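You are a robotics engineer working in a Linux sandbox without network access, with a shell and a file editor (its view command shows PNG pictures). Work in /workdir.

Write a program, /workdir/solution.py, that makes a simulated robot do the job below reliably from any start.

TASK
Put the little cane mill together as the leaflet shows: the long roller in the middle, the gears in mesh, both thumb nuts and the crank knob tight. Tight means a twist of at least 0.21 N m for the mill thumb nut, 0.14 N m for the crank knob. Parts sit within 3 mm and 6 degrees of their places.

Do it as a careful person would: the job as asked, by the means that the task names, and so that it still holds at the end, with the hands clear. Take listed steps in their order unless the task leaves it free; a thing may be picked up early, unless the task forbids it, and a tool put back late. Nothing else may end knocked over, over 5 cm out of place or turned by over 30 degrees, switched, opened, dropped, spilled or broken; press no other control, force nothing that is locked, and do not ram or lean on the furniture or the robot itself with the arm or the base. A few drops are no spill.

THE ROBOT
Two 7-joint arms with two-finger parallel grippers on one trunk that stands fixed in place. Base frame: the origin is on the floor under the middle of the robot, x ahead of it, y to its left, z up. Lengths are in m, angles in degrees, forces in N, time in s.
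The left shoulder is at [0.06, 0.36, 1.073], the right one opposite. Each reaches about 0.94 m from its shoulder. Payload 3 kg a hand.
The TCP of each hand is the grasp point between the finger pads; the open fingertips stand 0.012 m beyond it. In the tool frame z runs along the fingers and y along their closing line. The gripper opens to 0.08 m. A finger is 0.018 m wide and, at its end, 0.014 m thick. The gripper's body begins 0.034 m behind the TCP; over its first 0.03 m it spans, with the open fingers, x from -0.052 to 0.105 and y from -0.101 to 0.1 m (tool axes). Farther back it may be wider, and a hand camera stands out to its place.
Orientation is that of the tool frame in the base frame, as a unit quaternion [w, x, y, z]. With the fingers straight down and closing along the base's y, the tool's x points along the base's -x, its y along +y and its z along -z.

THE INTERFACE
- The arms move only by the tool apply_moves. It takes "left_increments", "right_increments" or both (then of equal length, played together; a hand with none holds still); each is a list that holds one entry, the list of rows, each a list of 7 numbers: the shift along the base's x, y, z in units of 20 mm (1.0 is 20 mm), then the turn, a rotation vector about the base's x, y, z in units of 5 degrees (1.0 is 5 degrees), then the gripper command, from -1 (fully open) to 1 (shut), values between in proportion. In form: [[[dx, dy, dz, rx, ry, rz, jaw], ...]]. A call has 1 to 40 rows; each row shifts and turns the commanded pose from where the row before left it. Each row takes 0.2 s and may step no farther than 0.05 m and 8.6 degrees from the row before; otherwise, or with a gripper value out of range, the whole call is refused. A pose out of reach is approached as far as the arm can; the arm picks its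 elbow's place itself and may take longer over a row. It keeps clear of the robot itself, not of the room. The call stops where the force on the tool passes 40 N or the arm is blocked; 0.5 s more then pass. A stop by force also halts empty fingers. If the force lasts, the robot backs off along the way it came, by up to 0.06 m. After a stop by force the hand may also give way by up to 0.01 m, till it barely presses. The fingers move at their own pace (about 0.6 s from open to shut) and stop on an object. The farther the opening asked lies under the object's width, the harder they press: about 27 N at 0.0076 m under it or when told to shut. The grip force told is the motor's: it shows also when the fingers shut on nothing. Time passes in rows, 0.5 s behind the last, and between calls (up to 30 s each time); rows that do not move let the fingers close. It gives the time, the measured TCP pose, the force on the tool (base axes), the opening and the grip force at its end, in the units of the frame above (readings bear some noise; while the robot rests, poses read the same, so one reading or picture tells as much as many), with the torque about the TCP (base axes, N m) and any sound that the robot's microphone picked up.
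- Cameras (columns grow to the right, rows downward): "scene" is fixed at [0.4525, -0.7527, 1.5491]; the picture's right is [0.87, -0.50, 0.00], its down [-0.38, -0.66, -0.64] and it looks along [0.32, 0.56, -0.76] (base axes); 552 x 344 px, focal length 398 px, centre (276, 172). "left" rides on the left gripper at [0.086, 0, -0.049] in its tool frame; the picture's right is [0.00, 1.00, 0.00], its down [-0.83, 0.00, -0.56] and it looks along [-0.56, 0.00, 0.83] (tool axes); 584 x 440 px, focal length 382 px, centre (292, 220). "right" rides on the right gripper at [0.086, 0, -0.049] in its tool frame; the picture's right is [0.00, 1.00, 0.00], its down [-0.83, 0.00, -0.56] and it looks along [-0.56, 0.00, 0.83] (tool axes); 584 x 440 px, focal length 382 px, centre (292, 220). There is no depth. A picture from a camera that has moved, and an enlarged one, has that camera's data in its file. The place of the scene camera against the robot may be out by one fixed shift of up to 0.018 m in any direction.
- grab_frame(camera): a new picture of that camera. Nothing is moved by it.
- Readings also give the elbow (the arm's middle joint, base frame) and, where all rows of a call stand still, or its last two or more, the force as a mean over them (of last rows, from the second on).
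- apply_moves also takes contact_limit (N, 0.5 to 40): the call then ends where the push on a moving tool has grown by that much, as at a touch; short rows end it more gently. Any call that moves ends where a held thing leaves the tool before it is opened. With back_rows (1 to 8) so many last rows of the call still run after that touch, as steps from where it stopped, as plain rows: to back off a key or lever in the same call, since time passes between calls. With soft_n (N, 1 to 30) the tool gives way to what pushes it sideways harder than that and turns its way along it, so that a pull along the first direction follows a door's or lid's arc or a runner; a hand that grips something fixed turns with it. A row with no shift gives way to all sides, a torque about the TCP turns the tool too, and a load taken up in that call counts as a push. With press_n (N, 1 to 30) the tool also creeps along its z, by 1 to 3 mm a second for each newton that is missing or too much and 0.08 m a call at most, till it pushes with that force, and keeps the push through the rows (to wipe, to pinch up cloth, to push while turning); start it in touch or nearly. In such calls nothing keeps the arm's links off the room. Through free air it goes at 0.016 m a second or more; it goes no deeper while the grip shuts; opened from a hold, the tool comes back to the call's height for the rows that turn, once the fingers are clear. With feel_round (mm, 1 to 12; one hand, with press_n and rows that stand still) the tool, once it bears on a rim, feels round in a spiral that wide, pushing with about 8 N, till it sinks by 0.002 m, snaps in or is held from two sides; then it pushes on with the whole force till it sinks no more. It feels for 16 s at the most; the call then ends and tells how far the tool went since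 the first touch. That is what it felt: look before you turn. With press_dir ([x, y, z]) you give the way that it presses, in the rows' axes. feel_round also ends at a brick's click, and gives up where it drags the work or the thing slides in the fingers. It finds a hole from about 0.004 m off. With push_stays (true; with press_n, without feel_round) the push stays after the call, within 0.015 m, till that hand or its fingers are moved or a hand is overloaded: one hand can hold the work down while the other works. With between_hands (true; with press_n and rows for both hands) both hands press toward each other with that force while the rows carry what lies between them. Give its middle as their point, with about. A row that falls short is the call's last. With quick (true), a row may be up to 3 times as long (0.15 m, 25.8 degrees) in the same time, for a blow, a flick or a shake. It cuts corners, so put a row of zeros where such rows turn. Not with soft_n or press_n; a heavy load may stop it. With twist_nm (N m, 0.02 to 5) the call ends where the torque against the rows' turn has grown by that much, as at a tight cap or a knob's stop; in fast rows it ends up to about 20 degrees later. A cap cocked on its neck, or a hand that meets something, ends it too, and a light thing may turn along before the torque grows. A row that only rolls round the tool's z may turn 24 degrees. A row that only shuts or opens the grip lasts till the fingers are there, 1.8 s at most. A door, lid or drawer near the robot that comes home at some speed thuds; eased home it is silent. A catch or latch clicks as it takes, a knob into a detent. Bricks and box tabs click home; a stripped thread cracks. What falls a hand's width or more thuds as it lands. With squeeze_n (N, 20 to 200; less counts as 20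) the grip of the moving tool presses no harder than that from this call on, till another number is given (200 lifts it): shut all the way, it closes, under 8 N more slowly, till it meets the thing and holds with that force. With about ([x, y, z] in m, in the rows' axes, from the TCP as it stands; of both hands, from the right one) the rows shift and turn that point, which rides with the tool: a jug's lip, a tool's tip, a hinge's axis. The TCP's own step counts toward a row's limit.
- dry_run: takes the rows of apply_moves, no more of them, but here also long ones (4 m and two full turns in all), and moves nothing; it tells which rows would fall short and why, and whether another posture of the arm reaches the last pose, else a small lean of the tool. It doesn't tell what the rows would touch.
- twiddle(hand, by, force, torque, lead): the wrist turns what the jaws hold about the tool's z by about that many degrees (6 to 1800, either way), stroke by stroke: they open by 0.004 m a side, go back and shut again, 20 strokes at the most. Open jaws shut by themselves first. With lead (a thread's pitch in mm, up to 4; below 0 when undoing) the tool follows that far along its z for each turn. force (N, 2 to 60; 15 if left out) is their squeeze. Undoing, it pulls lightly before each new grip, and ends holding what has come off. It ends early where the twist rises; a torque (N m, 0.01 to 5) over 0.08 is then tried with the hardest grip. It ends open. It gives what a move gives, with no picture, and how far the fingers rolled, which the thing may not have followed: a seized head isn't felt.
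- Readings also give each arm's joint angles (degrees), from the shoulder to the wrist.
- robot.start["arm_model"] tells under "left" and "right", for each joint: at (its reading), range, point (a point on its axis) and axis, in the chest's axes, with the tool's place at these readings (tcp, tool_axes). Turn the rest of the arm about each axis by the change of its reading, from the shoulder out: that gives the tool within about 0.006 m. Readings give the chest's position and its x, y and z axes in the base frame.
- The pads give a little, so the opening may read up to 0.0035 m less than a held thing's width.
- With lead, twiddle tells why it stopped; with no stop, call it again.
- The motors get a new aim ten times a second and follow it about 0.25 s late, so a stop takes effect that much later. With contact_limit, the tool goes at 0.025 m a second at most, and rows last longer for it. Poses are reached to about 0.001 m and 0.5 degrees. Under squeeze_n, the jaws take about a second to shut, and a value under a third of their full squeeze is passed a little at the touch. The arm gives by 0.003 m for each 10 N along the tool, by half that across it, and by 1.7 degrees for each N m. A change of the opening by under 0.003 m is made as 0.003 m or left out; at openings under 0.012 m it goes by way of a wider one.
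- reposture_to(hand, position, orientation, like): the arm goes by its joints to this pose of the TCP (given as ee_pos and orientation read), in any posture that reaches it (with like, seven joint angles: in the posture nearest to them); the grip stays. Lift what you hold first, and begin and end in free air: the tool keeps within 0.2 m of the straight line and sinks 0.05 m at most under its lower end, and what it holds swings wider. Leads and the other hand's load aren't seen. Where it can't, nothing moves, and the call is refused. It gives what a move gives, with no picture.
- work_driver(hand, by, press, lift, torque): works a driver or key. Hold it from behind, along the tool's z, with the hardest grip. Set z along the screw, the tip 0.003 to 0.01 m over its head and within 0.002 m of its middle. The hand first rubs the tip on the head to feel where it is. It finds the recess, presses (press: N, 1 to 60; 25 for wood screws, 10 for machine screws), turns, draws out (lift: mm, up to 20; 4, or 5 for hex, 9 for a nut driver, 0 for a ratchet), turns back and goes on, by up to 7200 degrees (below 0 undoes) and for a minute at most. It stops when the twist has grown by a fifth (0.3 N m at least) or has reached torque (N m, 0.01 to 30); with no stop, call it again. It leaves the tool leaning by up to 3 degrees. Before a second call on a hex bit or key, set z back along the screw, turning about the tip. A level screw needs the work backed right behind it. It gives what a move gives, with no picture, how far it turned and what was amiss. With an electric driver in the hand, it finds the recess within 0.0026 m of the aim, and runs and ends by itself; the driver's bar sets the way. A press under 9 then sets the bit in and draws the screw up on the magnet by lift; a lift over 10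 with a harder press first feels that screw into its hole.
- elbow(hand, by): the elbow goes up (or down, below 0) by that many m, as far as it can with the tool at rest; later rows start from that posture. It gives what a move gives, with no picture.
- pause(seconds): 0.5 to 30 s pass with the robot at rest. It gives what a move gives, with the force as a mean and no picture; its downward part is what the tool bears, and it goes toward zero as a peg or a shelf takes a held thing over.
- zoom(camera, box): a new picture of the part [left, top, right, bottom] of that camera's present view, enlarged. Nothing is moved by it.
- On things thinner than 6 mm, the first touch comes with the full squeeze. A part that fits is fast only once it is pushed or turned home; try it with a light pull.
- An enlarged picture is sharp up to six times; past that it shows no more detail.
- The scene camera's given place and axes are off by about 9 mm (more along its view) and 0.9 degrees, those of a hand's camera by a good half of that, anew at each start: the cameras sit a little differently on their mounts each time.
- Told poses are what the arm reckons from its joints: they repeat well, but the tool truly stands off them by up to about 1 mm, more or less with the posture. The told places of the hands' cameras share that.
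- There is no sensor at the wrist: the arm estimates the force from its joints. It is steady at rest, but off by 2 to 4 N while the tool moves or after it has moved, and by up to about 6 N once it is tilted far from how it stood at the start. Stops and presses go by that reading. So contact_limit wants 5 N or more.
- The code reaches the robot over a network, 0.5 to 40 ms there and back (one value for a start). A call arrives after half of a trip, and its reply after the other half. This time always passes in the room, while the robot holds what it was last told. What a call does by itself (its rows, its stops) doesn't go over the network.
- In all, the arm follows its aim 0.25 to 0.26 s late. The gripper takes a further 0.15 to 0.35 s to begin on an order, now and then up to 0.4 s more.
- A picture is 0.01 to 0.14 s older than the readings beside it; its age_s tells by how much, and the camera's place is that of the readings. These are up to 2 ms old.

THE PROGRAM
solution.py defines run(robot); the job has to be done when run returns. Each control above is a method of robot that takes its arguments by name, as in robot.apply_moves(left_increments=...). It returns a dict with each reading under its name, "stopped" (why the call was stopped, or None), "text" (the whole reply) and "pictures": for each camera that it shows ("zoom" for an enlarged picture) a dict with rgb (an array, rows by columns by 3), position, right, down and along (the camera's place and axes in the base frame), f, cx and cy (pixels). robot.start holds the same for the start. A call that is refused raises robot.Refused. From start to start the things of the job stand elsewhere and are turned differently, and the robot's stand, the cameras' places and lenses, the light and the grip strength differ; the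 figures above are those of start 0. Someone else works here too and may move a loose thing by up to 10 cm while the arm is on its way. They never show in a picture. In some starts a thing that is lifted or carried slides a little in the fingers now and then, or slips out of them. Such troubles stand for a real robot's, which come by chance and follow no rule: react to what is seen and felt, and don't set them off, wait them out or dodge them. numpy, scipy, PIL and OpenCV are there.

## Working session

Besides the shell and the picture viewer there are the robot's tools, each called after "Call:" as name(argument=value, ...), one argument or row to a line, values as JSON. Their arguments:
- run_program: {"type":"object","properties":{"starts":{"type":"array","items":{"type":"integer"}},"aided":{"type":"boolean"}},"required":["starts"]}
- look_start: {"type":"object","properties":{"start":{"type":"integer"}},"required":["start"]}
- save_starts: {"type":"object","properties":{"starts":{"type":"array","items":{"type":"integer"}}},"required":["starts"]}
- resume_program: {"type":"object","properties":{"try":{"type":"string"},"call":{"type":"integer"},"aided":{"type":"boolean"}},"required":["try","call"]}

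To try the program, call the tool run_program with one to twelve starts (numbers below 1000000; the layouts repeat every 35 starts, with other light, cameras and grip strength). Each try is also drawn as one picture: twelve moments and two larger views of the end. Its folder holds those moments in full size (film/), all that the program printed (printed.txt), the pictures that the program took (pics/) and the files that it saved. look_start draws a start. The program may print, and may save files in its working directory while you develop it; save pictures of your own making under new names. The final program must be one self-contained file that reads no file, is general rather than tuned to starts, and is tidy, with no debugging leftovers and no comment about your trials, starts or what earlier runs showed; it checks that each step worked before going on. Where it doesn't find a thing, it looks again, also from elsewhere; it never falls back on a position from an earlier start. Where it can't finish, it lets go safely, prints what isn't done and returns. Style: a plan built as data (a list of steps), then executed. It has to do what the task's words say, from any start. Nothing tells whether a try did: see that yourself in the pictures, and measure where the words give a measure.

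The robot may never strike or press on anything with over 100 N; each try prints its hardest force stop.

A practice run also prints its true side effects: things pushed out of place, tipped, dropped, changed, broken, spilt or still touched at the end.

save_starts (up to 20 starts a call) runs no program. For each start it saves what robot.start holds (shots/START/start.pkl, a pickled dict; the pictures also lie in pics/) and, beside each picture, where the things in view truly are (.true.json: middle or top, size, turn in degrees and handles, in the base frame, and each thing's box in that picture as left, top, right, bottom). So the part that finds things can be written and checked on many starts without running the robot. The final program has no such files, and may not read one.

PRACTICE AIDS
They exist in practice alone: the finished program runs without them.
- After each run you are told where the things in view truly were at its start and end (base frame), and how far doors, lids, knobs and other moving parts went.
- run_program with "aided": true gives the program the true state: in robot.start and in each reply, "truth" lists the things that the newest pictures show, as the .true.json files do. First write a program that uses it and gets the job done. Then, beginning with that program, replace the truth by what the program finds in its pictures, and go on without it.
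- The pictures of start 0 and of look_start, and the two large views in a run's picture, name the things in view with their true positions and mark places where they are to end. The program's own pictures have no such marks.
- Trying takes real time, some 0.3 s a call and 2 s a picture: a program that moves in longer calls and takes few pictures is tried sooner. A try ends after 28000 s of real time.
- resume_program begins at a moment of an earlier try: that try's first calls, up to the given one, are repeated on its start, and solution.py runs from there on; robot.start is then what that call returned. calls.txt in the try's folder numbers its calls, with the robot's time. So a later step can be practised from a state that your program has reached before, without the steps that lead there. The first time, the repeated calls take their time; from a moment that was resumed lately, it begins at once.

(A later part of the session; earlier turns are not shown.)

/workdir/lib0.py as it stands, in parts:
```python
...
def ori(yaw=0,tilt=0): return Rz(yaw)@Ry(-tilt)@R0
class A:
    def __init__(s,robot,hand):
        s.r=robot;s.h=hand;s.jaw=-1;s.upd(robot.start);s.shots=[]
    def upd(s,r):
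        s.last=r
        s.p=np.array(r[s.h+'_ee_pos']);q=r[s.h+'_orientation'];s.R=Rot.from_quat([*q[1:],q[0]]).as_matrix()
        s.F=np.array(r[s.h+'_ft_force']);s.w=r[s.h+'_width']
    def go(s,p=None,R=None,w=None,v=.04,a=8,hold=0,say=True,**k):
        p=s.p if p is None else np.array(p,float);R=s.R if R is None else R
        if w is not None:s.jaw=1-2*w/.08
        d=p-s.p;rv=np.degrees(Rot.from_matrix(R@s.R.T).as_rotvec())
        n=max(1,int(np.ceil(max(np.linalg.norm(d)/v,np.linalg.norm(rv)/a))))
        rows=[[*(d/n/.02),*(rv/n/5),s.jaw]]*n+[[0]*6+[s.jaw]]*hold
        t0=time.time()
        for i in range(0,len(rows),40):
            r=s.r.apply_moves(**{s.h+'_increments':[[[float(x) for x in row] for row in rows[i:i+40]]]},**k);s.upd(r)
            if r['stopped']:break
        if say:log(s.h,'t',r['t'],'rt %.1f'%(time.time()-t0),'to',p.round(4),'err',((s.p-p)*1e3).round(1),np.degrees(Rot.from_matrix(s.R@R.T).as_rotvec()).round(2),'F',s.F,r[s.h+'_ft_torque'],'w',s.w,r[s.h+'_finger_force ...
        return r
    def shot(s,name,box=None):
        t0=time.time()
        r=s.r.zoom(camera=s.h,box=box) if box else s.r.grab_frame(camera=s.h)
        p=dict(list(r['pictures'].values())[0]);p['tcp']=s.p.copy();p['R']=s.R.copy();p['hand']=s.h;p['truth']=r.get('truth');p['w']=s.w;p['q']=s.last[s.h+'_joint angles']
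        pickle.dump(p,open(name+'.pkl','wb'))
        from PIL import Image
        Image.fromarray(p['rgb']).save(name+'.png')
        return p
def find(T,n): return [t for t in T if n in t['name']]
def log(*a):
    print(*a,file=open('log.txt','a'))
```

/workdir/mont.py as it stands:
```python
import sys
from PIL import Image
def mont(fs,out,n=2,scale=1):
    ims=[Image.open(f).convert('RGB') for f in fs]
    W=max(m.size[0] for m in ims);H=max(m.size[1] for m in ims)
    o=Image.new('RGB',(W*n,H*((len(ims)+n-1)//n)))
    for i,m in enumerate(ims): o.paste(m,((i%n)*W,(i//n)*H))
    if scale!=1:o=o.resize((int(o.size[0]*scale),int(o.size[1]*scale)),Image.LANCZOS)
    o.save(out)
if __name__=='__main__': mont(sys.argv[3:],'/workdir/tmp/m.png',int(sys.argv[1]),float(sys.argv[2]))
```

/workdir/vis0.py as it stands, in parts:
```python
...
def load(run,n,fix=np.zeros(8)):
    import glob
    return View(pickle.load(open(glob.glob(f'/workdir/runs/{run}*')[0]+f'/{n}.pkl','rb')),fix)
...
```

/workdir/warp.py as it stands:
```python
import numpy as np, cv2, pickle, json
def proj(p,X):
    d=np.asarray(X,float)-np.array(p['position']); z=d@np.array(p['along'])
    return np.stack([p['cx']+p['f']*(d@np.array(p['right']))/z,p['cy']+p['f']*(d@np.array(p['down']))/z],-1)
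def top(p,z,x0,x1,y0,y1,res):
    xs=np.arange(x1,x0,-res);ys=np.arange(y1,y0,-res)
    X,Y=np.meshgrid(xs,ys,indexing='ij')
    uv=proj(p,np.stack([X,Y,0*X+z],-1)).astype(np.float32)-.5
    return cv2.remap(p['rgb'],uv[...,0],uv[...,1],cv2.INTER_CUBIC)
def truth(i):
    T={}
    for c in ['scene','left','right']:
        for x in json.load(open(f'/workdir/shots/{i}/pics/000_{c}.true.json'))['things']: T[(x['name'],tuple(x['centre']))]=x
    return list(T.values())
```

View /workdir/tmp/m.png

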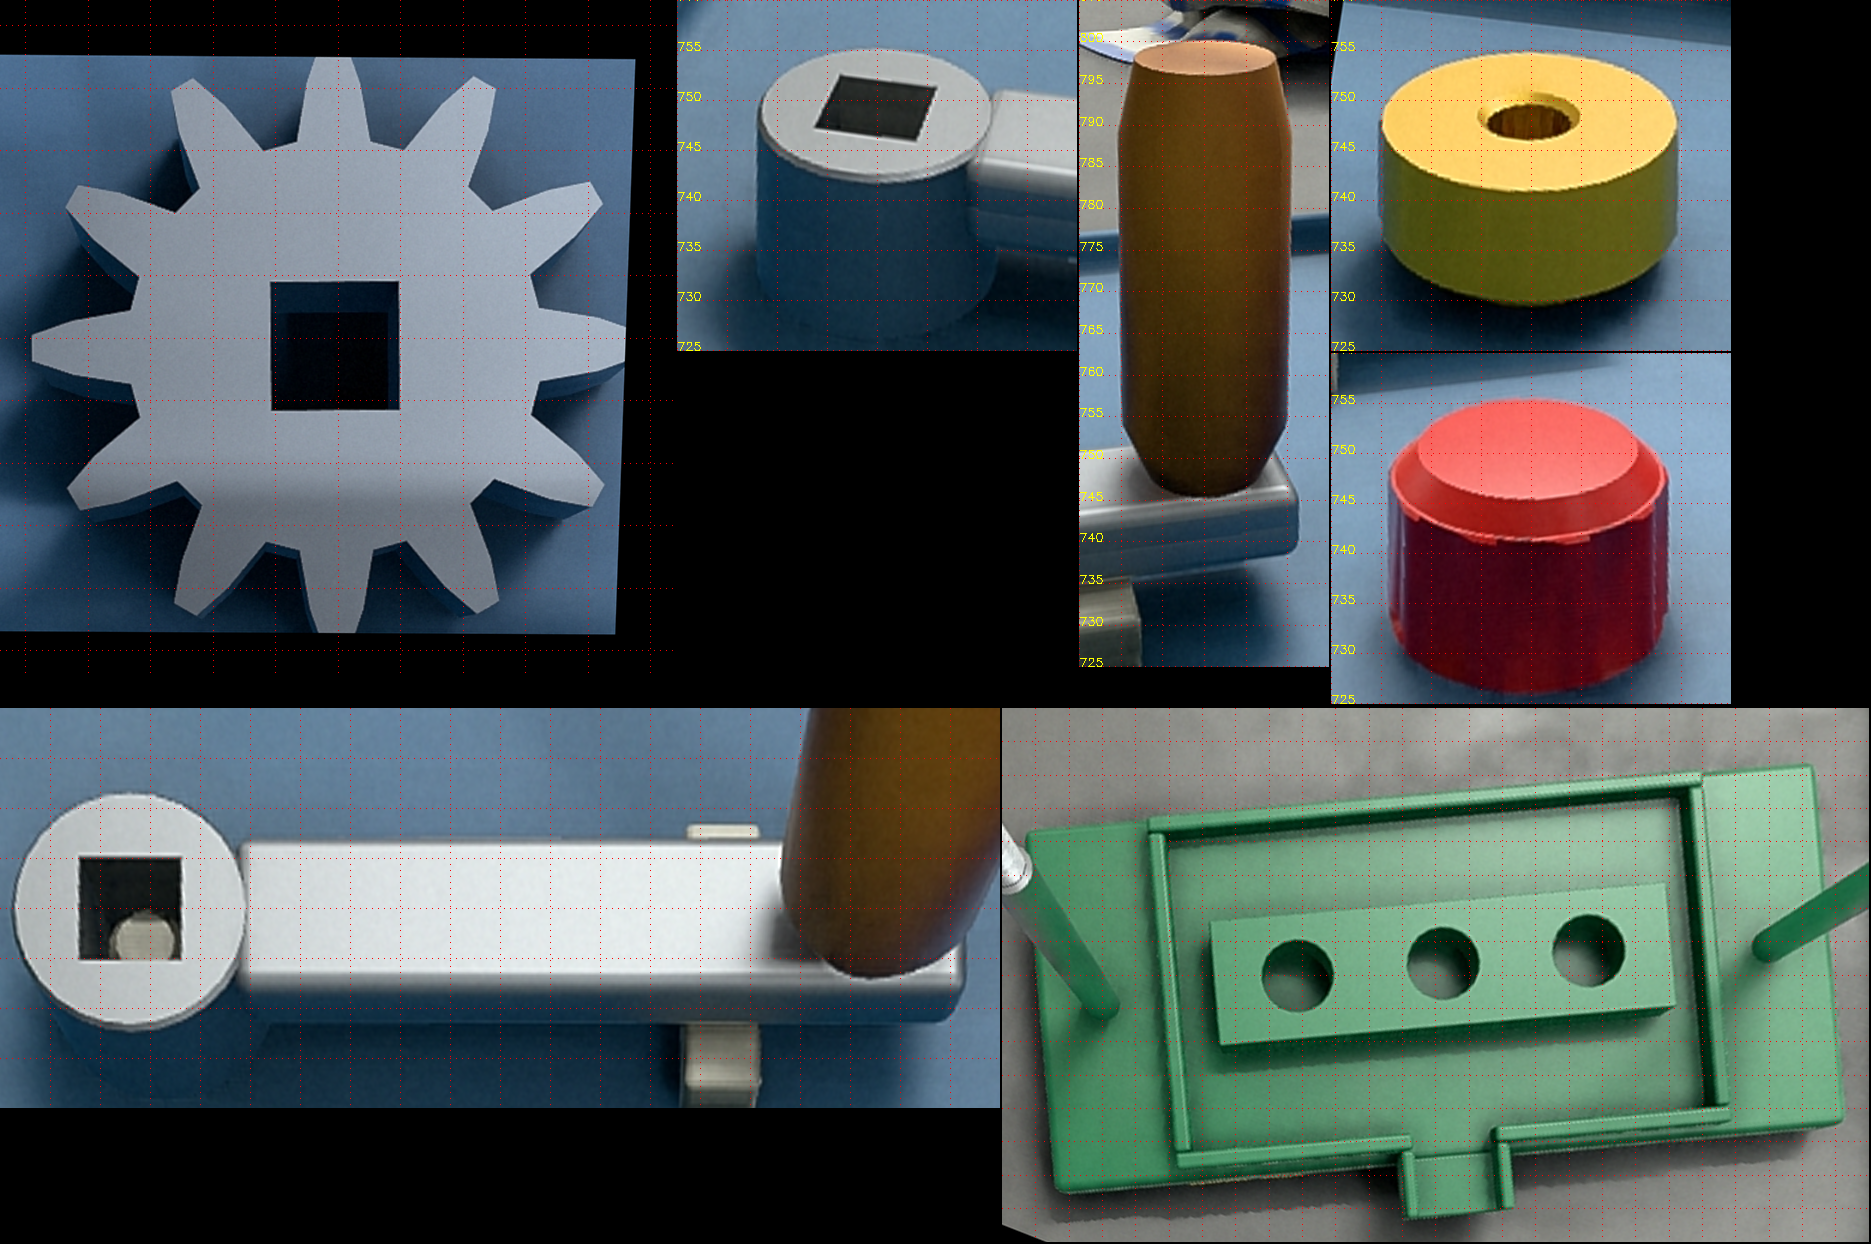

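```bash
cd /workdir
cat > e1.py <<'E'
def run(robot):
    L=A(robot,'left');R=A(robot,'right')
    c=np.array([.7783,-.1359]);u=np.array([np.cos(-1.483),np.sin(-1.483)])
    g=c+.028*u
    R.go([*g,.92],ori(-85),w=.055,hold=1)
    R.go([*g,.763],hold=1,contact_limit=15)
    R.go(w=0,hold=3);R.shot('a')
    R.go([*g,.766],v=.001,hold=3)
    R.go([*g,.770],v=.001,hold=3);R.shot('b')
    R.go([*g,.775],v=.001,hold=3);R.shot('c')
    R.go([*g,.763],v=.002,hold=3)
    R.go([.66,g[1],.763],v=.01,hold=3);R.shot('d')
    R.go(R=ori(-45),a=3,hold=3);R.shot('e')
    R.go(w=.055,hold=3)
    R.go(R.p+[0,0,.15]);R.shot('f')
E
cat lib0.py e1.py > solution.py
```

```text
(no output)
```

Call:
run_program(
  starts=[0],
  aided=true,
)

```text
start 0: the program ran to its end; ended at 32 s after 17 calls; force stops 2, the hardest at 47 N; side effects: none; picture: runs/007_start0/film.png
truly, at the start (base frame, m): cane mill base middle [0.77, -0.136, 0.799], turned -85.0 degrees; mill bush middle [0.771, 0.249, 0.743], turned -90.0 degrees; mill bush middle [0.711, 0.249, 0.743], turned -90.0 degrees; short mill roller middle [0.851, 0.249, 0.797], turned -90.0 degrees; mill gear middle [0.641, 0.249, 0.741], turned -90.0 degrees; mill bush middle [0.718, 0.191, 0.743], turned -30.0 degrees; mill bush middle [0.748, 0.121, 0.743], turned -5.0 degrees; long mill roller middle [0.851, 0.079, 0.81], turned -90.0 degrees; mill gear middle [0.641, 0.164, 0.741], turned -90.0 degrees; mill bush middle [0.771, 0.079, 0.743], turned -90.0 degrees; mill bush middle [0.711, 0.079, 0.743], turned -90.0 degrees; short mill roller middle [0.851, 0.164, 0.797], turned -90.0 degrees; mill gear middle [0.641, 0.079, 0.741], turned -90.0 degrees; mill spacer middle [0.867, -0.465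, 0.78], turned -90.0 degrees; mill spacer middle [0.867, -0.525, 0.78], turned -90.0 degrees; mill top plate middle [0.74, -0.42, 0.747], turned -90.0 degrees
truly, at the end (base frame, m): cane mill base middle [0.771, -0.137, 0.799], turned -86.0 degrees; mill bush middle [0.771, 0.249, 0.743], turned -90.0 degrees; mill bush middle [0.711, 0.249, 0.743], turned -90.0 degrees; short mill roller middle [0.851, 0.249, 0.797], turned -90.0 degrees; mill gear middle [0.641, 0.249, 0.741], turned -90.0 degrees; mill bush middle [0.718, 0.191, 0.743], turned -30.0 degrees; mill bush middle [0.748, 0.121, 0.743], turned -5.0 degrees; long mill roller middle [0.851, 0.079, 0.81], turned -90.0 degrees; mill gear middle [0.641, 0.164, 0.741], turned -90.0 degrees; mill bush middle [0.771, 0.079, 0.743], turned -90.0 degrees; mill bush middle [0.711, 0.079, 0.743], turned -90.0 degrees; short mill roller middle [0.851, 0.164, 0.797], turned -90.0 degrees; mill gear middle [0.641, 0.079, 0.741], turned -90.0 degrees; mill spacer middle [0.867, -0.465, 0.78], turned -90.0 degrees; mill spacer middle [0.867, -0.525, 0.78], turned -90.0 degrees; mill top plate middle [0.74, -0.42, 0.747], turned -90.0 degrees
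```

```bash
cd /workdir/runs/007*; cat log.txt; python3 ../../mont.py 3 .7 a.png b.png c.png d.png e.png f.png
```

```text
right t 2.9 rt 1.2 to [ 0.7808 -0.1638  0.92  ] err [ 0.4 -0.3 -0.4] [-0.01  0.16  0.03] F [-0.5  0.5  0.2] [-0.42, 0.16, 0.31] w 0.0551 0.1 None []
right t 9.9 rt 2.4 to [ 0.7808 -0.1638  0.763 ] err [-0.1  0.7  0.8] [ 0.08 -0.08  0.08] F [-1.8  0.6  1.8] [-0.14, -0.31, 0.13] w 0.0551 0.0 None []
right t 11.8 rt 1.7 to [ 0.7807 -0.1631  0.7638] err [ 0.   0.  -0.1] [-0.08 -0.08 -0.08] F [-1.6  0.4  1.7] [-0.05, -0.78, 0.03] w 0.036 27.4 None []
right t 13.7 rt 1.5 to [ 0.7808 -0.1638  0.766 ] err [-0.2  0.7 -2.3] [0.08 0.08 0.  ] F [ 2.9  2.7 -3.8] [-0.01, -0.49, 0.06] w 0.036 27.4 None []
right t 16.2 rt 1.8 to [ 0.7808 -0.1638  0.77  ] err [-0.4  0.5 -6. ] [-0.01  0.16 -0.08] F [  6.7   5.6 -13.3] [-0.22, -0.08, -0.17] w 0.036 26.7 None []
right t 19.3 rt 2.0 to [ 0.7808 -0.1638  0.775 ] err [ 0.1 -0.9  8.6] [ 0.01 -0.32  0.16] F [-1.1  1.3  1. ] [-0.22, -0.07, 0.32] w 0.0 21.8 stopped in row 13 (right hand): the held thing left the tool; the commanded pose is now the measured one []
right t 22.8 rt 1.5 to [ 0.7808 -0.1638  0.763 ] err [ 0.2 -0.8  9. ] [-0.08  0.08 -0.  ] F [-9.9 -3.7 17.8] [-0.28, 0.12, 0.29] w 0.0 21.1 None []
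right t 24.6 rt 1.2 to [ 0.66   -0.1638  0.763 ] err [78.5 -0.3  4.1] [-0.2  -1.06 -0.16] F [-1.8  0.8  3.7] [-0.28, -0.04, 0.15] w 0.0 21.2 stopped in row 7 (right hand): the force on the tool passed its limit at 40 N (the readings are from after the stop); the commanded pose is now the measured one []
right t 28.6 rt 2.0 to [ 0.7385 -0.1641  0.7671] err [ 0.1  0.4 -0.4] [ 0.05  0.72 -0.03] F [-3.3  3.3  3.5] [-0.35, 0.0, 0.15] w 0.0 21.5 None []
right t 30.4 rt 0.8 to [ 0.7386 -0.1637  0.7667] err [-6.8 -7.8  1.3] [-0.34  0.39 -0.15] F [1.  1.9 0.6] [-0.4, 0.01, 0.16] w 0.0345 0.1 stopped in row 1 (right hand): the force on the tool passed its limit at 47 N (the readings are from after the stop); the commanded pose is now the measured one []
right t 31.7 rt 0.6 to [ 0.7318 -0.1715  0.918 ] err [-0.7 -1.2 -2.3] [-0.29  0.49 -0.1 ] F [-0.8  0.7  0. ] [-0.32, 0.11, 0.06] w 0.0548 0.0 None []
```

View /workdir/tmp/m.png

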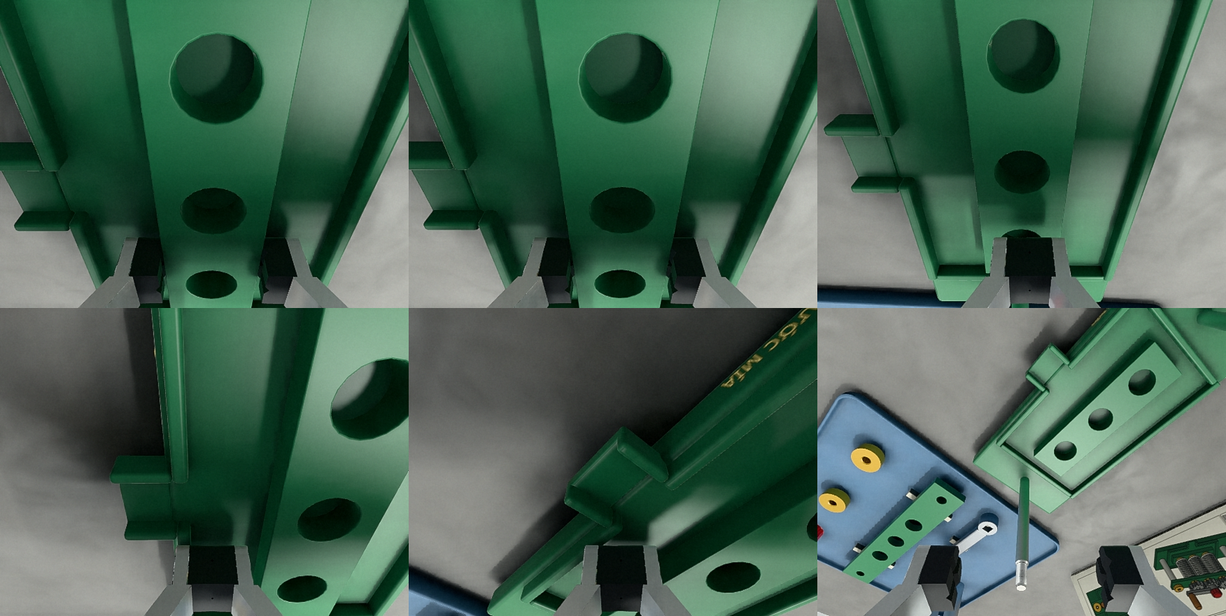

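```bash
cd /workdir; python3 - <<'E'
s=open('lib0.py').read()
s=s.replace("s.upd(robot.start);","s.upd(robot.start);s.cp=s.p.copy();s.cR=s.R.copy();")
s=s.replace("p=s.p if p is None else np.array(p,float);R=s.R if R is None else R","p=s.cp if p is None else np.array(p,float);R=s.cR if R is None else R")
s=s.replace("d=p-s.p;rv=np.degrees(Rot.from_matrix(R@s.R.T)","d=p-s.cp;rv=np.degrees(Rot.from_matrix(R@s.cR.T)")
s=s.replace("        if say:","        s.cp,s.cR=(s.p.copy(),s.R.copy()) if 'now the measured' in r['text'] else (p,R)\n        if say:")
open('lib0.py','w').write(s)
E
cat > e1.py <<'E'
def run(robot):
    L=A(robot,'left');R=A(robot,'right')
    c=np.array([.7783,-.1359]);u=np.array([np.cos(-1.483),np.sin(-1.483)])
    g=c+.028*u
    R.go([*g,.92],ori(-85),w=.055,hold=1)
    R.go([*g,.78],hold=1)
    R.go([*g,.763],v=.005,hold=1)
    R.go(w=0,hold=3)
    for i in range(1,16):
        r=R.go([g[0]-.002*i,g[1],.763],v=.001,hold=0)
        if r['stopped']:break
    R.shot('a')
    R.go(w=.055,hold=3)
    R.go(R.p+[0,0,.15]);R.shot('f')
E
cat lib0.py e1.py > solution.py
```

```text
(no output)
```

Call:
run_program(
  starts=[0],
  aided=true,
)

```text
start 0: the program ran to its end; ended at 28 s after 23 calls; force stops 0; side effects: none; picture: runs/008_start0/film.png
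truly, at the start (base frame, m): cane mill base middle [0.77, -0.136, 0.799], turned -85.0 degrees; mill bush middle [0.771, 0.249, 0.743], turned -90.0 degrees; mill bush middle [0.711, 0.249, 0.743], turned -90.0 degrees; short mill roller middle [0.851, 0.249, 0.797], turned -90.0 degrees; mill gear middle [0.641, 0.249, 0.741], turned -90.0 degrees; mill bush middle [0.718, 0.191, 0.743], turned -30.0 degrees; mill bush middle [0.748, 0.121, 0.743], turned -5.0 degrees; long mill roller middle [0.851, 0.079, 0.81], turned -90.0 degrees; mill gear middle [0.641, 0.164, 0.741], turned -90.0 degrees; mill bush middle [0.771, 0.079, 0.743], turned -90.0 degrees; mill bush middle [0.711, 0.079, 0.743], turned -90.0 degrees; short mill roller middle [0.851, 0.164, 0.797], turned -90.0 degrees; mill gear middle [0.641, 0.079, 0.741], turned -90.0 degrees; mill spacer middle [0.867, -0.465, 0.78], turned -90.0 degrees; mill spacer middle [0.867, -0.525, 0.78], turned -90.0 degrees; mill top plate middle [0.74, -0.42, 0.747], turned -90.0 degrees
truly, at the end (base frame, m): cane mill base middle [0.746, -0.139, 0.799], turned -88.0 degrees; mill bush middle [0.771, 0.249, 0.743], turned -90.0 degrees; mill bush middle [0.711, 0.249, 0.743], turned -90.0 degrees; short mill roller middle [0.851, 0.249, 0.797], turned -90.0 degrees; mill gear middle [0.641, 0.249, 0.741], turned -90.0 degrees; mill bush middle [0.718, 0.191, 0.743], turned -30.0 degrees; mill bush middle [0.748, 0.121, 0.743], turned -5.0 degrees; long mill roller middle [0.851, 0.079, 0.81], turned -90.0 degrees; mill gear middle [0.641, 0.164, 0.741], turned -90.0 degrees; mill bush middle [0.771, 0.079, 0.743], turned -90.0 degrees; mill bush middle [0.711, 0.079, 0.743], turned -90.0 degrees; short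 mill roller middle [0.851, 0.164, 0.797], turned -90.0 degrees; mill gear middle [0.641, 0.079, 0.741], turned -90.0 degrees; mill spacer middle [0.867, -0.465, 0.78], turned -90.0 degrees; mill spacer middle [0.867, -0.525, 0.78], turned -90.0 degrees; mill top plate middle [0.74, -0.42, 0.747], turned -90.0 degrees
```

```bash
cd /workdir/runs/008*; cat log.txt
```

```text
right t 3.0 rt 1.1 to [ 0.7808 -0.1638  0.92  ] err [ 0.5  0.4 -0.5] [-0.01  0.32 -0.06] F [ 0.   0.3 -0.2] [-0.37, 0.17, 0.27] w 0.0551 0.1 None []
right t 4.5 rt 0.5 to [ 0.7808 -0.1638  0.78  ] err [-0.1 -0.  -0.3] [-0.01  0.16  0.03] F [0.3 1.1 0.9] [-0.18, 0.08, 0.08] w 0.0551 0.0 None []
right t 6.0 rt 0.5 to [ 0.7808 -0.1638  0.763 ] err [0.  0.4 0.5] [-0.01  0.16  0.03] F [0.5 1.2 0.7] [-0.25, 0.15, 0.01] w 0.0551 0.0 None []
right t 7.7 rt 1.4 to [ 0.7808 -0.1638  0.763 ] err [0.  0.4 0.2] [-0.01  0.16  0.11] F [-0.9  1.2  1.1] [-0.23, -0.47, -0.02] w 0.036 26.9 None []
right t 8.8 rt 0.7 to [ 0.7788 -0.1638  0.763 ] err [2.  0.4 0.1] [-0.01  0.16 -0.06] F [5.  2.7 0.8] [-0.18, -0.43, -0.03] w 0.036 26.8 None []
right t 9.9 rt 0.8 to [ 0.7768 -0.1638  0.763 ] err [3.9 0.4 0.1] [ 0.    0.   -0.06] F [13.1  3.8  1. ] [-0.18, -0.3, 0.02] w 0.036 27.3 None []
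right t 11.1 rt 0.9 to [ 0.7748 -0.1638  0.763 ] err [ 4.1 -0.1  0.3] [ 0.    0.   -0.38] F [13.1  2.8  1.5] [-0.22, -0.24, -0.27] w 0.036 27.1 None []
right t 12.2 rt 1.1 to [ 0.7728 -0.1638  0.763 ] err [ 5.2 -0.7  0.1] [ 0.01 -0.16 -0.54] F [14.8  2.7  1.1] [-0.44, 0.19, -0.4] w 0.036 27.2 None []
right t 13.3 rt 0.9 to [ 0.7708 -0.1638  0.763 ] err [ 4.6 -1.1  0.3] [-0.08 -0.08 -0.87] F [15.6  2.2  1.5] [-0.37, 0.26, -0.52] w 0.036 26.8 None []
right t 14.4 rt 0.8 to [ 0.7688 -0.1638  0.763 ] err [ 5.1 -1.2  0.4] [-0.08 -0.08 -1.03] F [15.4  2.3  0.5] [-0.33, 0.07, -0.49] w 0.036 27.3 None []
right t 15.5 rt 0.9 to [ 0.7668 -0.1638  0.763 ] err [ 4.8 -1.7  0.4] [-0.08 -0.08 -1.03] F [15.9  4.1 -0.4] [-0.46, 0.03, -0.46] w 0.036 27.3 None []
right t 16.7 rt 0.8 to [ 0.7648 -0.1638  0.763 ] err [ 5.7 -2.   0.5] [-0.07 -0.25 -1.03] F [16.2  2.4 -0.1] [-0.11, -0.33, -0.38] w 0.036 27.3 None []
right t 17.8 rt 0.9 to [ 0.7628 -0.1638  0.763 ] err [ 4.8 -2.4  0.5] [-0.07 -0.25 -1.03] F [16.3  2.9 -0.7] [-0.41, 0.2, -0.44] w 0.0362 26.9 None []
right t 18.9 rt 0.8 to [ 0.7608 -0.1638  0.763 ] err [ 6.  -2.1  0.4] [-0.07 -0.25 -1.11] F [16.8  2.1 -0.9] [-0.2, -0.08, -0.42] w 0.0362 27.4 None []
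right t 20.0 rt 0.8 to [ 0.7588 -0.1638  0.763 ] err [ 5.8 -2.5  0.5] [-0.15 -0.17 -1.11] F [18.3  3.  -0.9] [-0.57, 0.32, -0.45] w 0.0362 26.8 None []
right t 21.1 rt 0.7 to [ 0.7568 -0.1638  0.763 ] err [ 5.3 -2.8  0.9] [-0.15 -0.17 -1.11] F [18.2  1.2 -1. ] [-0.34, 0.24, -0.43] w 0.0362 27.0 None []
right t 22.2 rt 0.7 to [ 0.7548 -0.1638  0.763 ] err [ 5.9 -2.7  0.6] [-0.15 -0.33 -1.19] F [19.2  2.3 -0.8] [-0.56, 0.2, -0.44] w 0.0362 27.0 None []
right t 23.4 rt 0.9 to [ 0.7528 -0.1638  0.763 ] err [ 5.5 -2.9  0.8] [-0.15 -0.17 -1.11] F [17.3  0.6 -1.2] [-0.29, -0.07, -0.56] w 0.0362 26.9 None []
right t 24.5 rt 0.7 to [ 0.7508 -0.1638  0.763 ] err [ 4.6 -2.8  0.9] [-0.15 -0.17 -1.19] F [18.2  0.5 -1.2] [-0.35, 0.01, -0.33] w 0.0362 27.0 None []
right t 26.8 rt 1.0 to [ 0.7508 -0.1638  0.763 ] err [ 4.7 -2.8  0.9] [-0.23 -0.25 -1.11] F [ 0.9  1.5 -1.3] [-0.42, 0.23, 0.15] w 0.0551 0.2 None []
right t 28.1 rt 0.5 to [ 0.7555 -0.1666  0.9139] err [-1.5 -0.3 -0.9] [-0.24 -0.09 -0.06] F [-0.3  0.6 -0.3] [-0.26, -0.06, 0.03] w 0.0551 0.1 None []
```

```bash
cd /workdir; cat > e1.py <<'E'
def run(robot):
    L=A(robot,'left');R=A(robot,'right')
    c=np.array([.7783,-.1359]);u=np.array([np.cos(-1.483),np.sin(-1.483)])
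    g=c+.1*u
    R.go([*g,.92],ori(0),w=.04,hold=1)
    R.go([*g,.84],hold=1)
    R.go(w=0,hold=3)
    def tr():
        r=robot.grab_frame(camera='scene');log(find(r['truth'],'base'))
    for i in range(1,5):
        r=R.go([g[0]-.02*i,g[1],.84],v=.004,hold=0);tr()
        if r['stopped']:break
    r=R.go(R.p,hold=1);tr()
    r=R.go(w=.04,hold=3);log(r['text'])
    R.go(R.cp+[0,0,.1],hold=1);tr()
    b=find(robot.grab_frame(camera='scene')['truth'],'base')[0];a=np.radians(b['yaw']);u=np.array([np.cos(a),np.sin(a)])
    c=np.array(b['centre'][:2])+.0085*np.array([-u[1],u[0]]);g=c+.028*u
    R.go([*g,.92],ori(b['yaw']),w=.055,hold=1)
    R.go([*g,.78],hold=1)
    R.go([*g,.763],v=.005,hold=1)
    R.go(w=0,hold=3)
    for i in range(1,5):
        a2=a+np.radians(6*i);u=np.array([np.cos(a2),np.sin(a2)])
        r=R.go([*(c+.028*u),.763],ori(np.degrees(a2)),a=2);tr()
        if r['stopped']:break
    R.go(w=.055,hold=3)
    R.go(R.cp+[0,0,.15]);R.shot('f')
E
cat lib0.py e1.py > solution.py
cat > t.py <<'E'
from warp import *
ims=[]
for i in range(35):
    s=pickle.load(open(f'shots/{i}/start.pkl','rb'))
    c=[t for t in truth(i) if 'base' in t['name']][0]['centre']
    m=top(s['pictures']['scene'],.73,.48,1.0,c[1]-.3,c[1]+.3,.0025)[:208,:240].copy()
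    m[int((1-.55)/.0025),::4]=(255,0,0)
    cv2.putText(m,str(i),(3,20),0,.7,(255,255,0),2)
    ims.append(m)
o=np.vstack([np.hstack(ims[r*7:r*7+7]) for r in range(5)])
cv2.imwrite('tmp/m.png',o[...,::-1])
E
python3 t.py
```

```text
(no output)
```

Call:
run_program(
  starts=[0],
  aided=true,
)

```text
start 0: the program ran to its end; ended at 33 s after 32 calls; force stops 0; side effects: none; picture: runs/009_start0/film.png
truly, at the start (base frame, m): cane mill base middle [0.77, -0.136, 0.799], turned -85.0 degrees; mill bush middle [0.771, 0.249, 0.743], turned -90.0 degrees; mill bush middle [0.711, 0.249, 0.743], turned -90.0 degrees; short mill roller middle [0.851, 0.249, 0.797], turned -90.0 degrees; mill gear middle [0.641, 0.249, 0.741], turned -90.0 degrees; mill bush middle [0.718, 0.191, 0.743], turned -30.0 degrees; mill bush middle [0.748, 0.121, 0.743], turned -5.0 degrees; long mill roller middle [0.851, 0.079, 0.81], turned -90.0 degrees; mill gear middle [0.641, 0.164, 0.741], turned -90.0 degrees; mill bush middle [0.771, 0.079, 0.743], turned -90.0 degrees; mill bush middle [0.711, 0.079, 0.743], turned -90.0 degrees; short mill roller middle [0.851, 0.164, 0.797], turned -90.0 degrees; mill gear middle [0.641, 0.079, 0.741], turned -90.0 degrees; mill spacer middle [0.867, -0.465, 0.78], turned -90.0 degrees; mill spacer middle [0.867, -0.525, 0.78], turned -90.0 degrees; mill top plate middle [0.74, -0.42, 0.747], turned -90.0 degrees
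truly, at the end (base frame, m): cane mill base middle [0.739, -0.145, 0.799], turned -101.0 degrees; mill bush middle [0.771, 0.249, 0.743], turned -90.0 degrees; mill bush middle [0.711, 0.249, 0.743], turned -90.0 degrees; short mill roller middle [0.851, 0.249, 0.797], turned -90.0 degrees; mill gear middle [0.641, 0.249, 0.741], turned -90.0 degrees; mill bush middle [0.718, 0.191, 0.743], turned -30.0 degrees; mill bush middle [0.748, 0.121, 0.743], turned -5.0 degrees; long mill roller middle [0.851, 0.079, 0.81], turned -90.0 degrees; mill gear middle [0.641, 0.164, 0.741], turned -90.0 degrees; mill bush middle [0.771, 0.079, 0.743], turned -90.0 degrees; mill bush middle [0.711, 0.079, 0.743], turned -90.0 degrees; short mill roller middle [0.851, 0.164, 0.797], turned -90.0 degrees; mill gear middle [0.641, 0.079, 0.741], turned -90.0 degrees; mill spacer middle [0.867, -0.465, 0.78], turned -90.0 degrees; mill spacer middle [0.867, -0.525, 0.78], turned -90.0 degrees; mill top plate middle [0.74, -0.42, 0.747], turned -90.0 degrees
```

```bash
cd /workdir/runs/009*; grep -v "^left\|^chest\|^right_" log.txt | sed "s/'size.*'yaw/'yaw/; s/'box.*//"
```

```text
right t 2.5 rt 0.9 to [ 0.7871 -0.2355  0.92  ] err [-0.3 -0.2 -0.1] [0.   0.11 0.11] F [ 0.2 -0.6  0.5] [-0.17, 0.17, 0.17] w 0.04 0.0 None []
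right t 3.8 rt 0.5 to [ 0.7871 -0.2355  0.84  ] err [-0.2 -0.1 -0.2] [0.   0.   0.11] F [-1.2 -1.  -0.8] [-0.01, -0.16, 0.02] w 0.04 0.0 None []
right t 5.7 rt 0.9 to [ 0.7871 -0.2355  0.84  ] err [-0.2  0.7 -0.1] [0.   0.   0.11] F [-1.2  1.2  0.4] [0.04, -0.17, 0.06] w 0.0099 27.4 None []
right t 7.5 rt 1.4 to [ 0.7671 -0.2355  0.84  ] err [ 3.  -3.4 -0.2] [ 0.   -0.23 -0.23] F [ 9.8 -2.4  0. ] [0.06, 0.07, 0.15] w 0.0099 26.9 None []
[{'name': 'cane mill base', 'centre': [0.762, -0.14, 0.799], 'yaw': -90.0, 'tilt': 0, 'foot_top_z': [0.73, 0.868]}]
right t 9.2 rt 1.1 to [ 0.7471 -0.2355  0.84  ] err [ 3.7 -5.6 -0.4] [ 0.   -0.23 -0.23] F [ 9.  -5.6  0. ] [-0.16, 0.09, 0.06] w 0.0099 27.8 None []
[{'name': 'cane mill base', 'centre': [0.752, -0.141, 0.799], 'yaw': -95.0, 'tilt': 0, 'foot_top_z': [0.73, 0.868]}]
right t 10.9 rt 1.2 to [ 0.7271 -0.2355  0.84  ] err [ 3.3 -6.  -0.5] [ 0.   -0.23 -0.34] F [ 9.2 -6.7  0.7] [-0.18, 0.01, 0.16] w 0.0099 27.2 None []
[{'name': 'cane mill base', 'centre': [0.742, -0.142, 0.799], 'yaw': -100.0, 'tilt': 0, 'foot_top_z': [0.73, 0.868]}]
right t 12.5 rt 1.2 to [ 0.7071 -0.2355  0.84  ] err [ 3.8 -4.6 -0.5] [ 0.   -0.11 -0.34] F [ 9.3 -5.2 -2.2] [-0.09, 0.19, 0.21] w 0.0096 26.9 None []
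[{'name': 'cane mill base', 'centre': [0.733, -0.142, 0.799], 'yaw': -105.0, 'tilt': 0, 'foot_top_z': [0.73, 0.868]}]
right t 13.4 rt 0.7 to [ 0.7109 -0.2401  0.8395] err [ 0.  -0.1  0. ] [ 0.   -0.11 -0.23] F [ 0.4  0.4 -2. ] [-0.11, 0.01, 0.09] w 0.0096 27.2 None []
[{'name': 'cane mill base', 'centre': [0.733, -0.142, 0.799], 'yaw': -105.0, 'tilt': 0, 'foot_top_z': [0.73, 0.868]}]
right t 15.1 rt 0.7 to [ 0.7109 -0.2401  0.8395] err [0. 0. 0.] [ 0.   -0.11 -0.23] F [ 0.6  0.3 -2.2] [-0.06, 0.05, 0.21] w 0.0397 0.1 None []
t: 15.1
right joints allow a turn about the tool's z of: [140.0, -250.0]
right t 16.4 rt 0.5 to [ 0.7109 -0.2401  0.9395] err [ 0.1  0.  -0.4] [ 0.   -0.11 -0.23] F [ 0.2  2.2 -0.1] [-0.28, -0.1, 0.02] w 0.0397 0.0 None []
[{'name': 'cane mill base', 'centre': [0.733, -0.142, 0.799], 'yaw': -105.0, 'tilt': 0, 'foot_top_z': [0.73, 0.868]}]
right t 20.0 rt 1.3 to [ 0.734  -0.1712  0.92  ] err [-0.2  0.1 -0.6] [0.   0.   0.05] F [-0.1  1.9  1. ] [-0.48, 0.07, 0.26] w 0.0545 0.1 None []
right t 21.5 rt 0.6 to [ 0.734  -0.1712  0.78  ] err [-0.6 -1.  -0.8] [0.   0.   0.05] F [0.1 2.6 0.2] [-0.3, 0.18, 0.13] w 0.0545 0.1 None []
right t 23.0 rt 0.7 to [ 0.734  -0.1712  0.763 ] err [-0.5 -0.8 -0.7] [0.   0.   0.05] F [-0.5  0.4  3.4] [-0.08, -0.02, 0.32] w 0.0545 0.1 None []
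right t 24.8 rt 1.0 to [ 0.734  -0.1712  0.763 ] err [-1.3 -0.1 -0.9] [-0.07  0.09 -0.27] F [-3.2  1.7  2.9] [-0.06, -0.41, 0.17] w 0.036 26.8 None []
right t 25.9 rt 0.9 to [ 0.7368 -0.1719  0.763 ] err [-3.7  1.7 -1.2] [-0.12  0.5  -1.39] F [-11.5   3.5   3. ] [-0.32, 0.22, -0.53] w 0.0377 27.1 None []
[{'name': 'cane mill base', 'centre': [0.733, -0.142, 0.799], 'yaw': -105.0, 'tilt': 0, 'foot_top_z': [0.73, 0.868]}]
right t 27.4 rt 1.1 to [ 0.7397 -0.1722  0.763 ] err [-4.6  2.7 -1.3] [ 0.01  0.49 -1.46] F [-20.8   4.1  14.5] [-0.24, 0.31, -0.5] w 0.0397 27.1 None []
[{'name': 'cane mill base', 'centre': [0.734, -0.142, 0.799], 'yaw': -104.0, 'tilt': 0, 'foot_top_z': [0.73, 0.868]}]
right t 28.6 rt 0.9 to [ 0.7427 -0.1722  0.763 ] err [-4.6  2.1 -1.4] [ 0.07  0.24 -1.79] F [-13.5   6.1   0.2] [-0.31, -0.12, -0.81] w 0.0415 26.6 None []
[{'name': 'cane mill base', 'centre': [0.736, -0.144, 0.799], 'yaw': -103.0, 'tilt': 0, 'foot_top_z': [0.73, 0.868]}]
right t 29.9 rt 1.0 to [ 0.7456 -0.1719  0.763 ] err [-3.3  0.6 -1.8] [-0.01  0.16 -2.19] F [-11.6   2.7   1.8] [-0.12, -0.22, -0.88] w 0.0432 27.3 None []
[{'name': 'cane mill base', 'centre': [0.739, -0.145, 0.799], 'yaw': -101.0, 'tilt': 0, 'foot_top_z': [0.73, 0.868]}]
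right t 32.0 rt 1.0 to [ 0.7456 -0.1719  0.763 ] err [-3.3  0.9 -1.8] [-0.01  0.16 -2.19] F [-1.4  2.2  1. ] [-0.27, -0.04, 0.19] w 0.0548 0.0 None []
right t 33.4 rt 0.5 to [ 0.7456 -0.1719  0.913 ] err [-0.6 -0.4 -1.2] [-0.01  0.16 -0.08] F [-0.7  2.  -0.1] [-0.28, -0.05, 0.27] w 0.0548 0.2 None []
```

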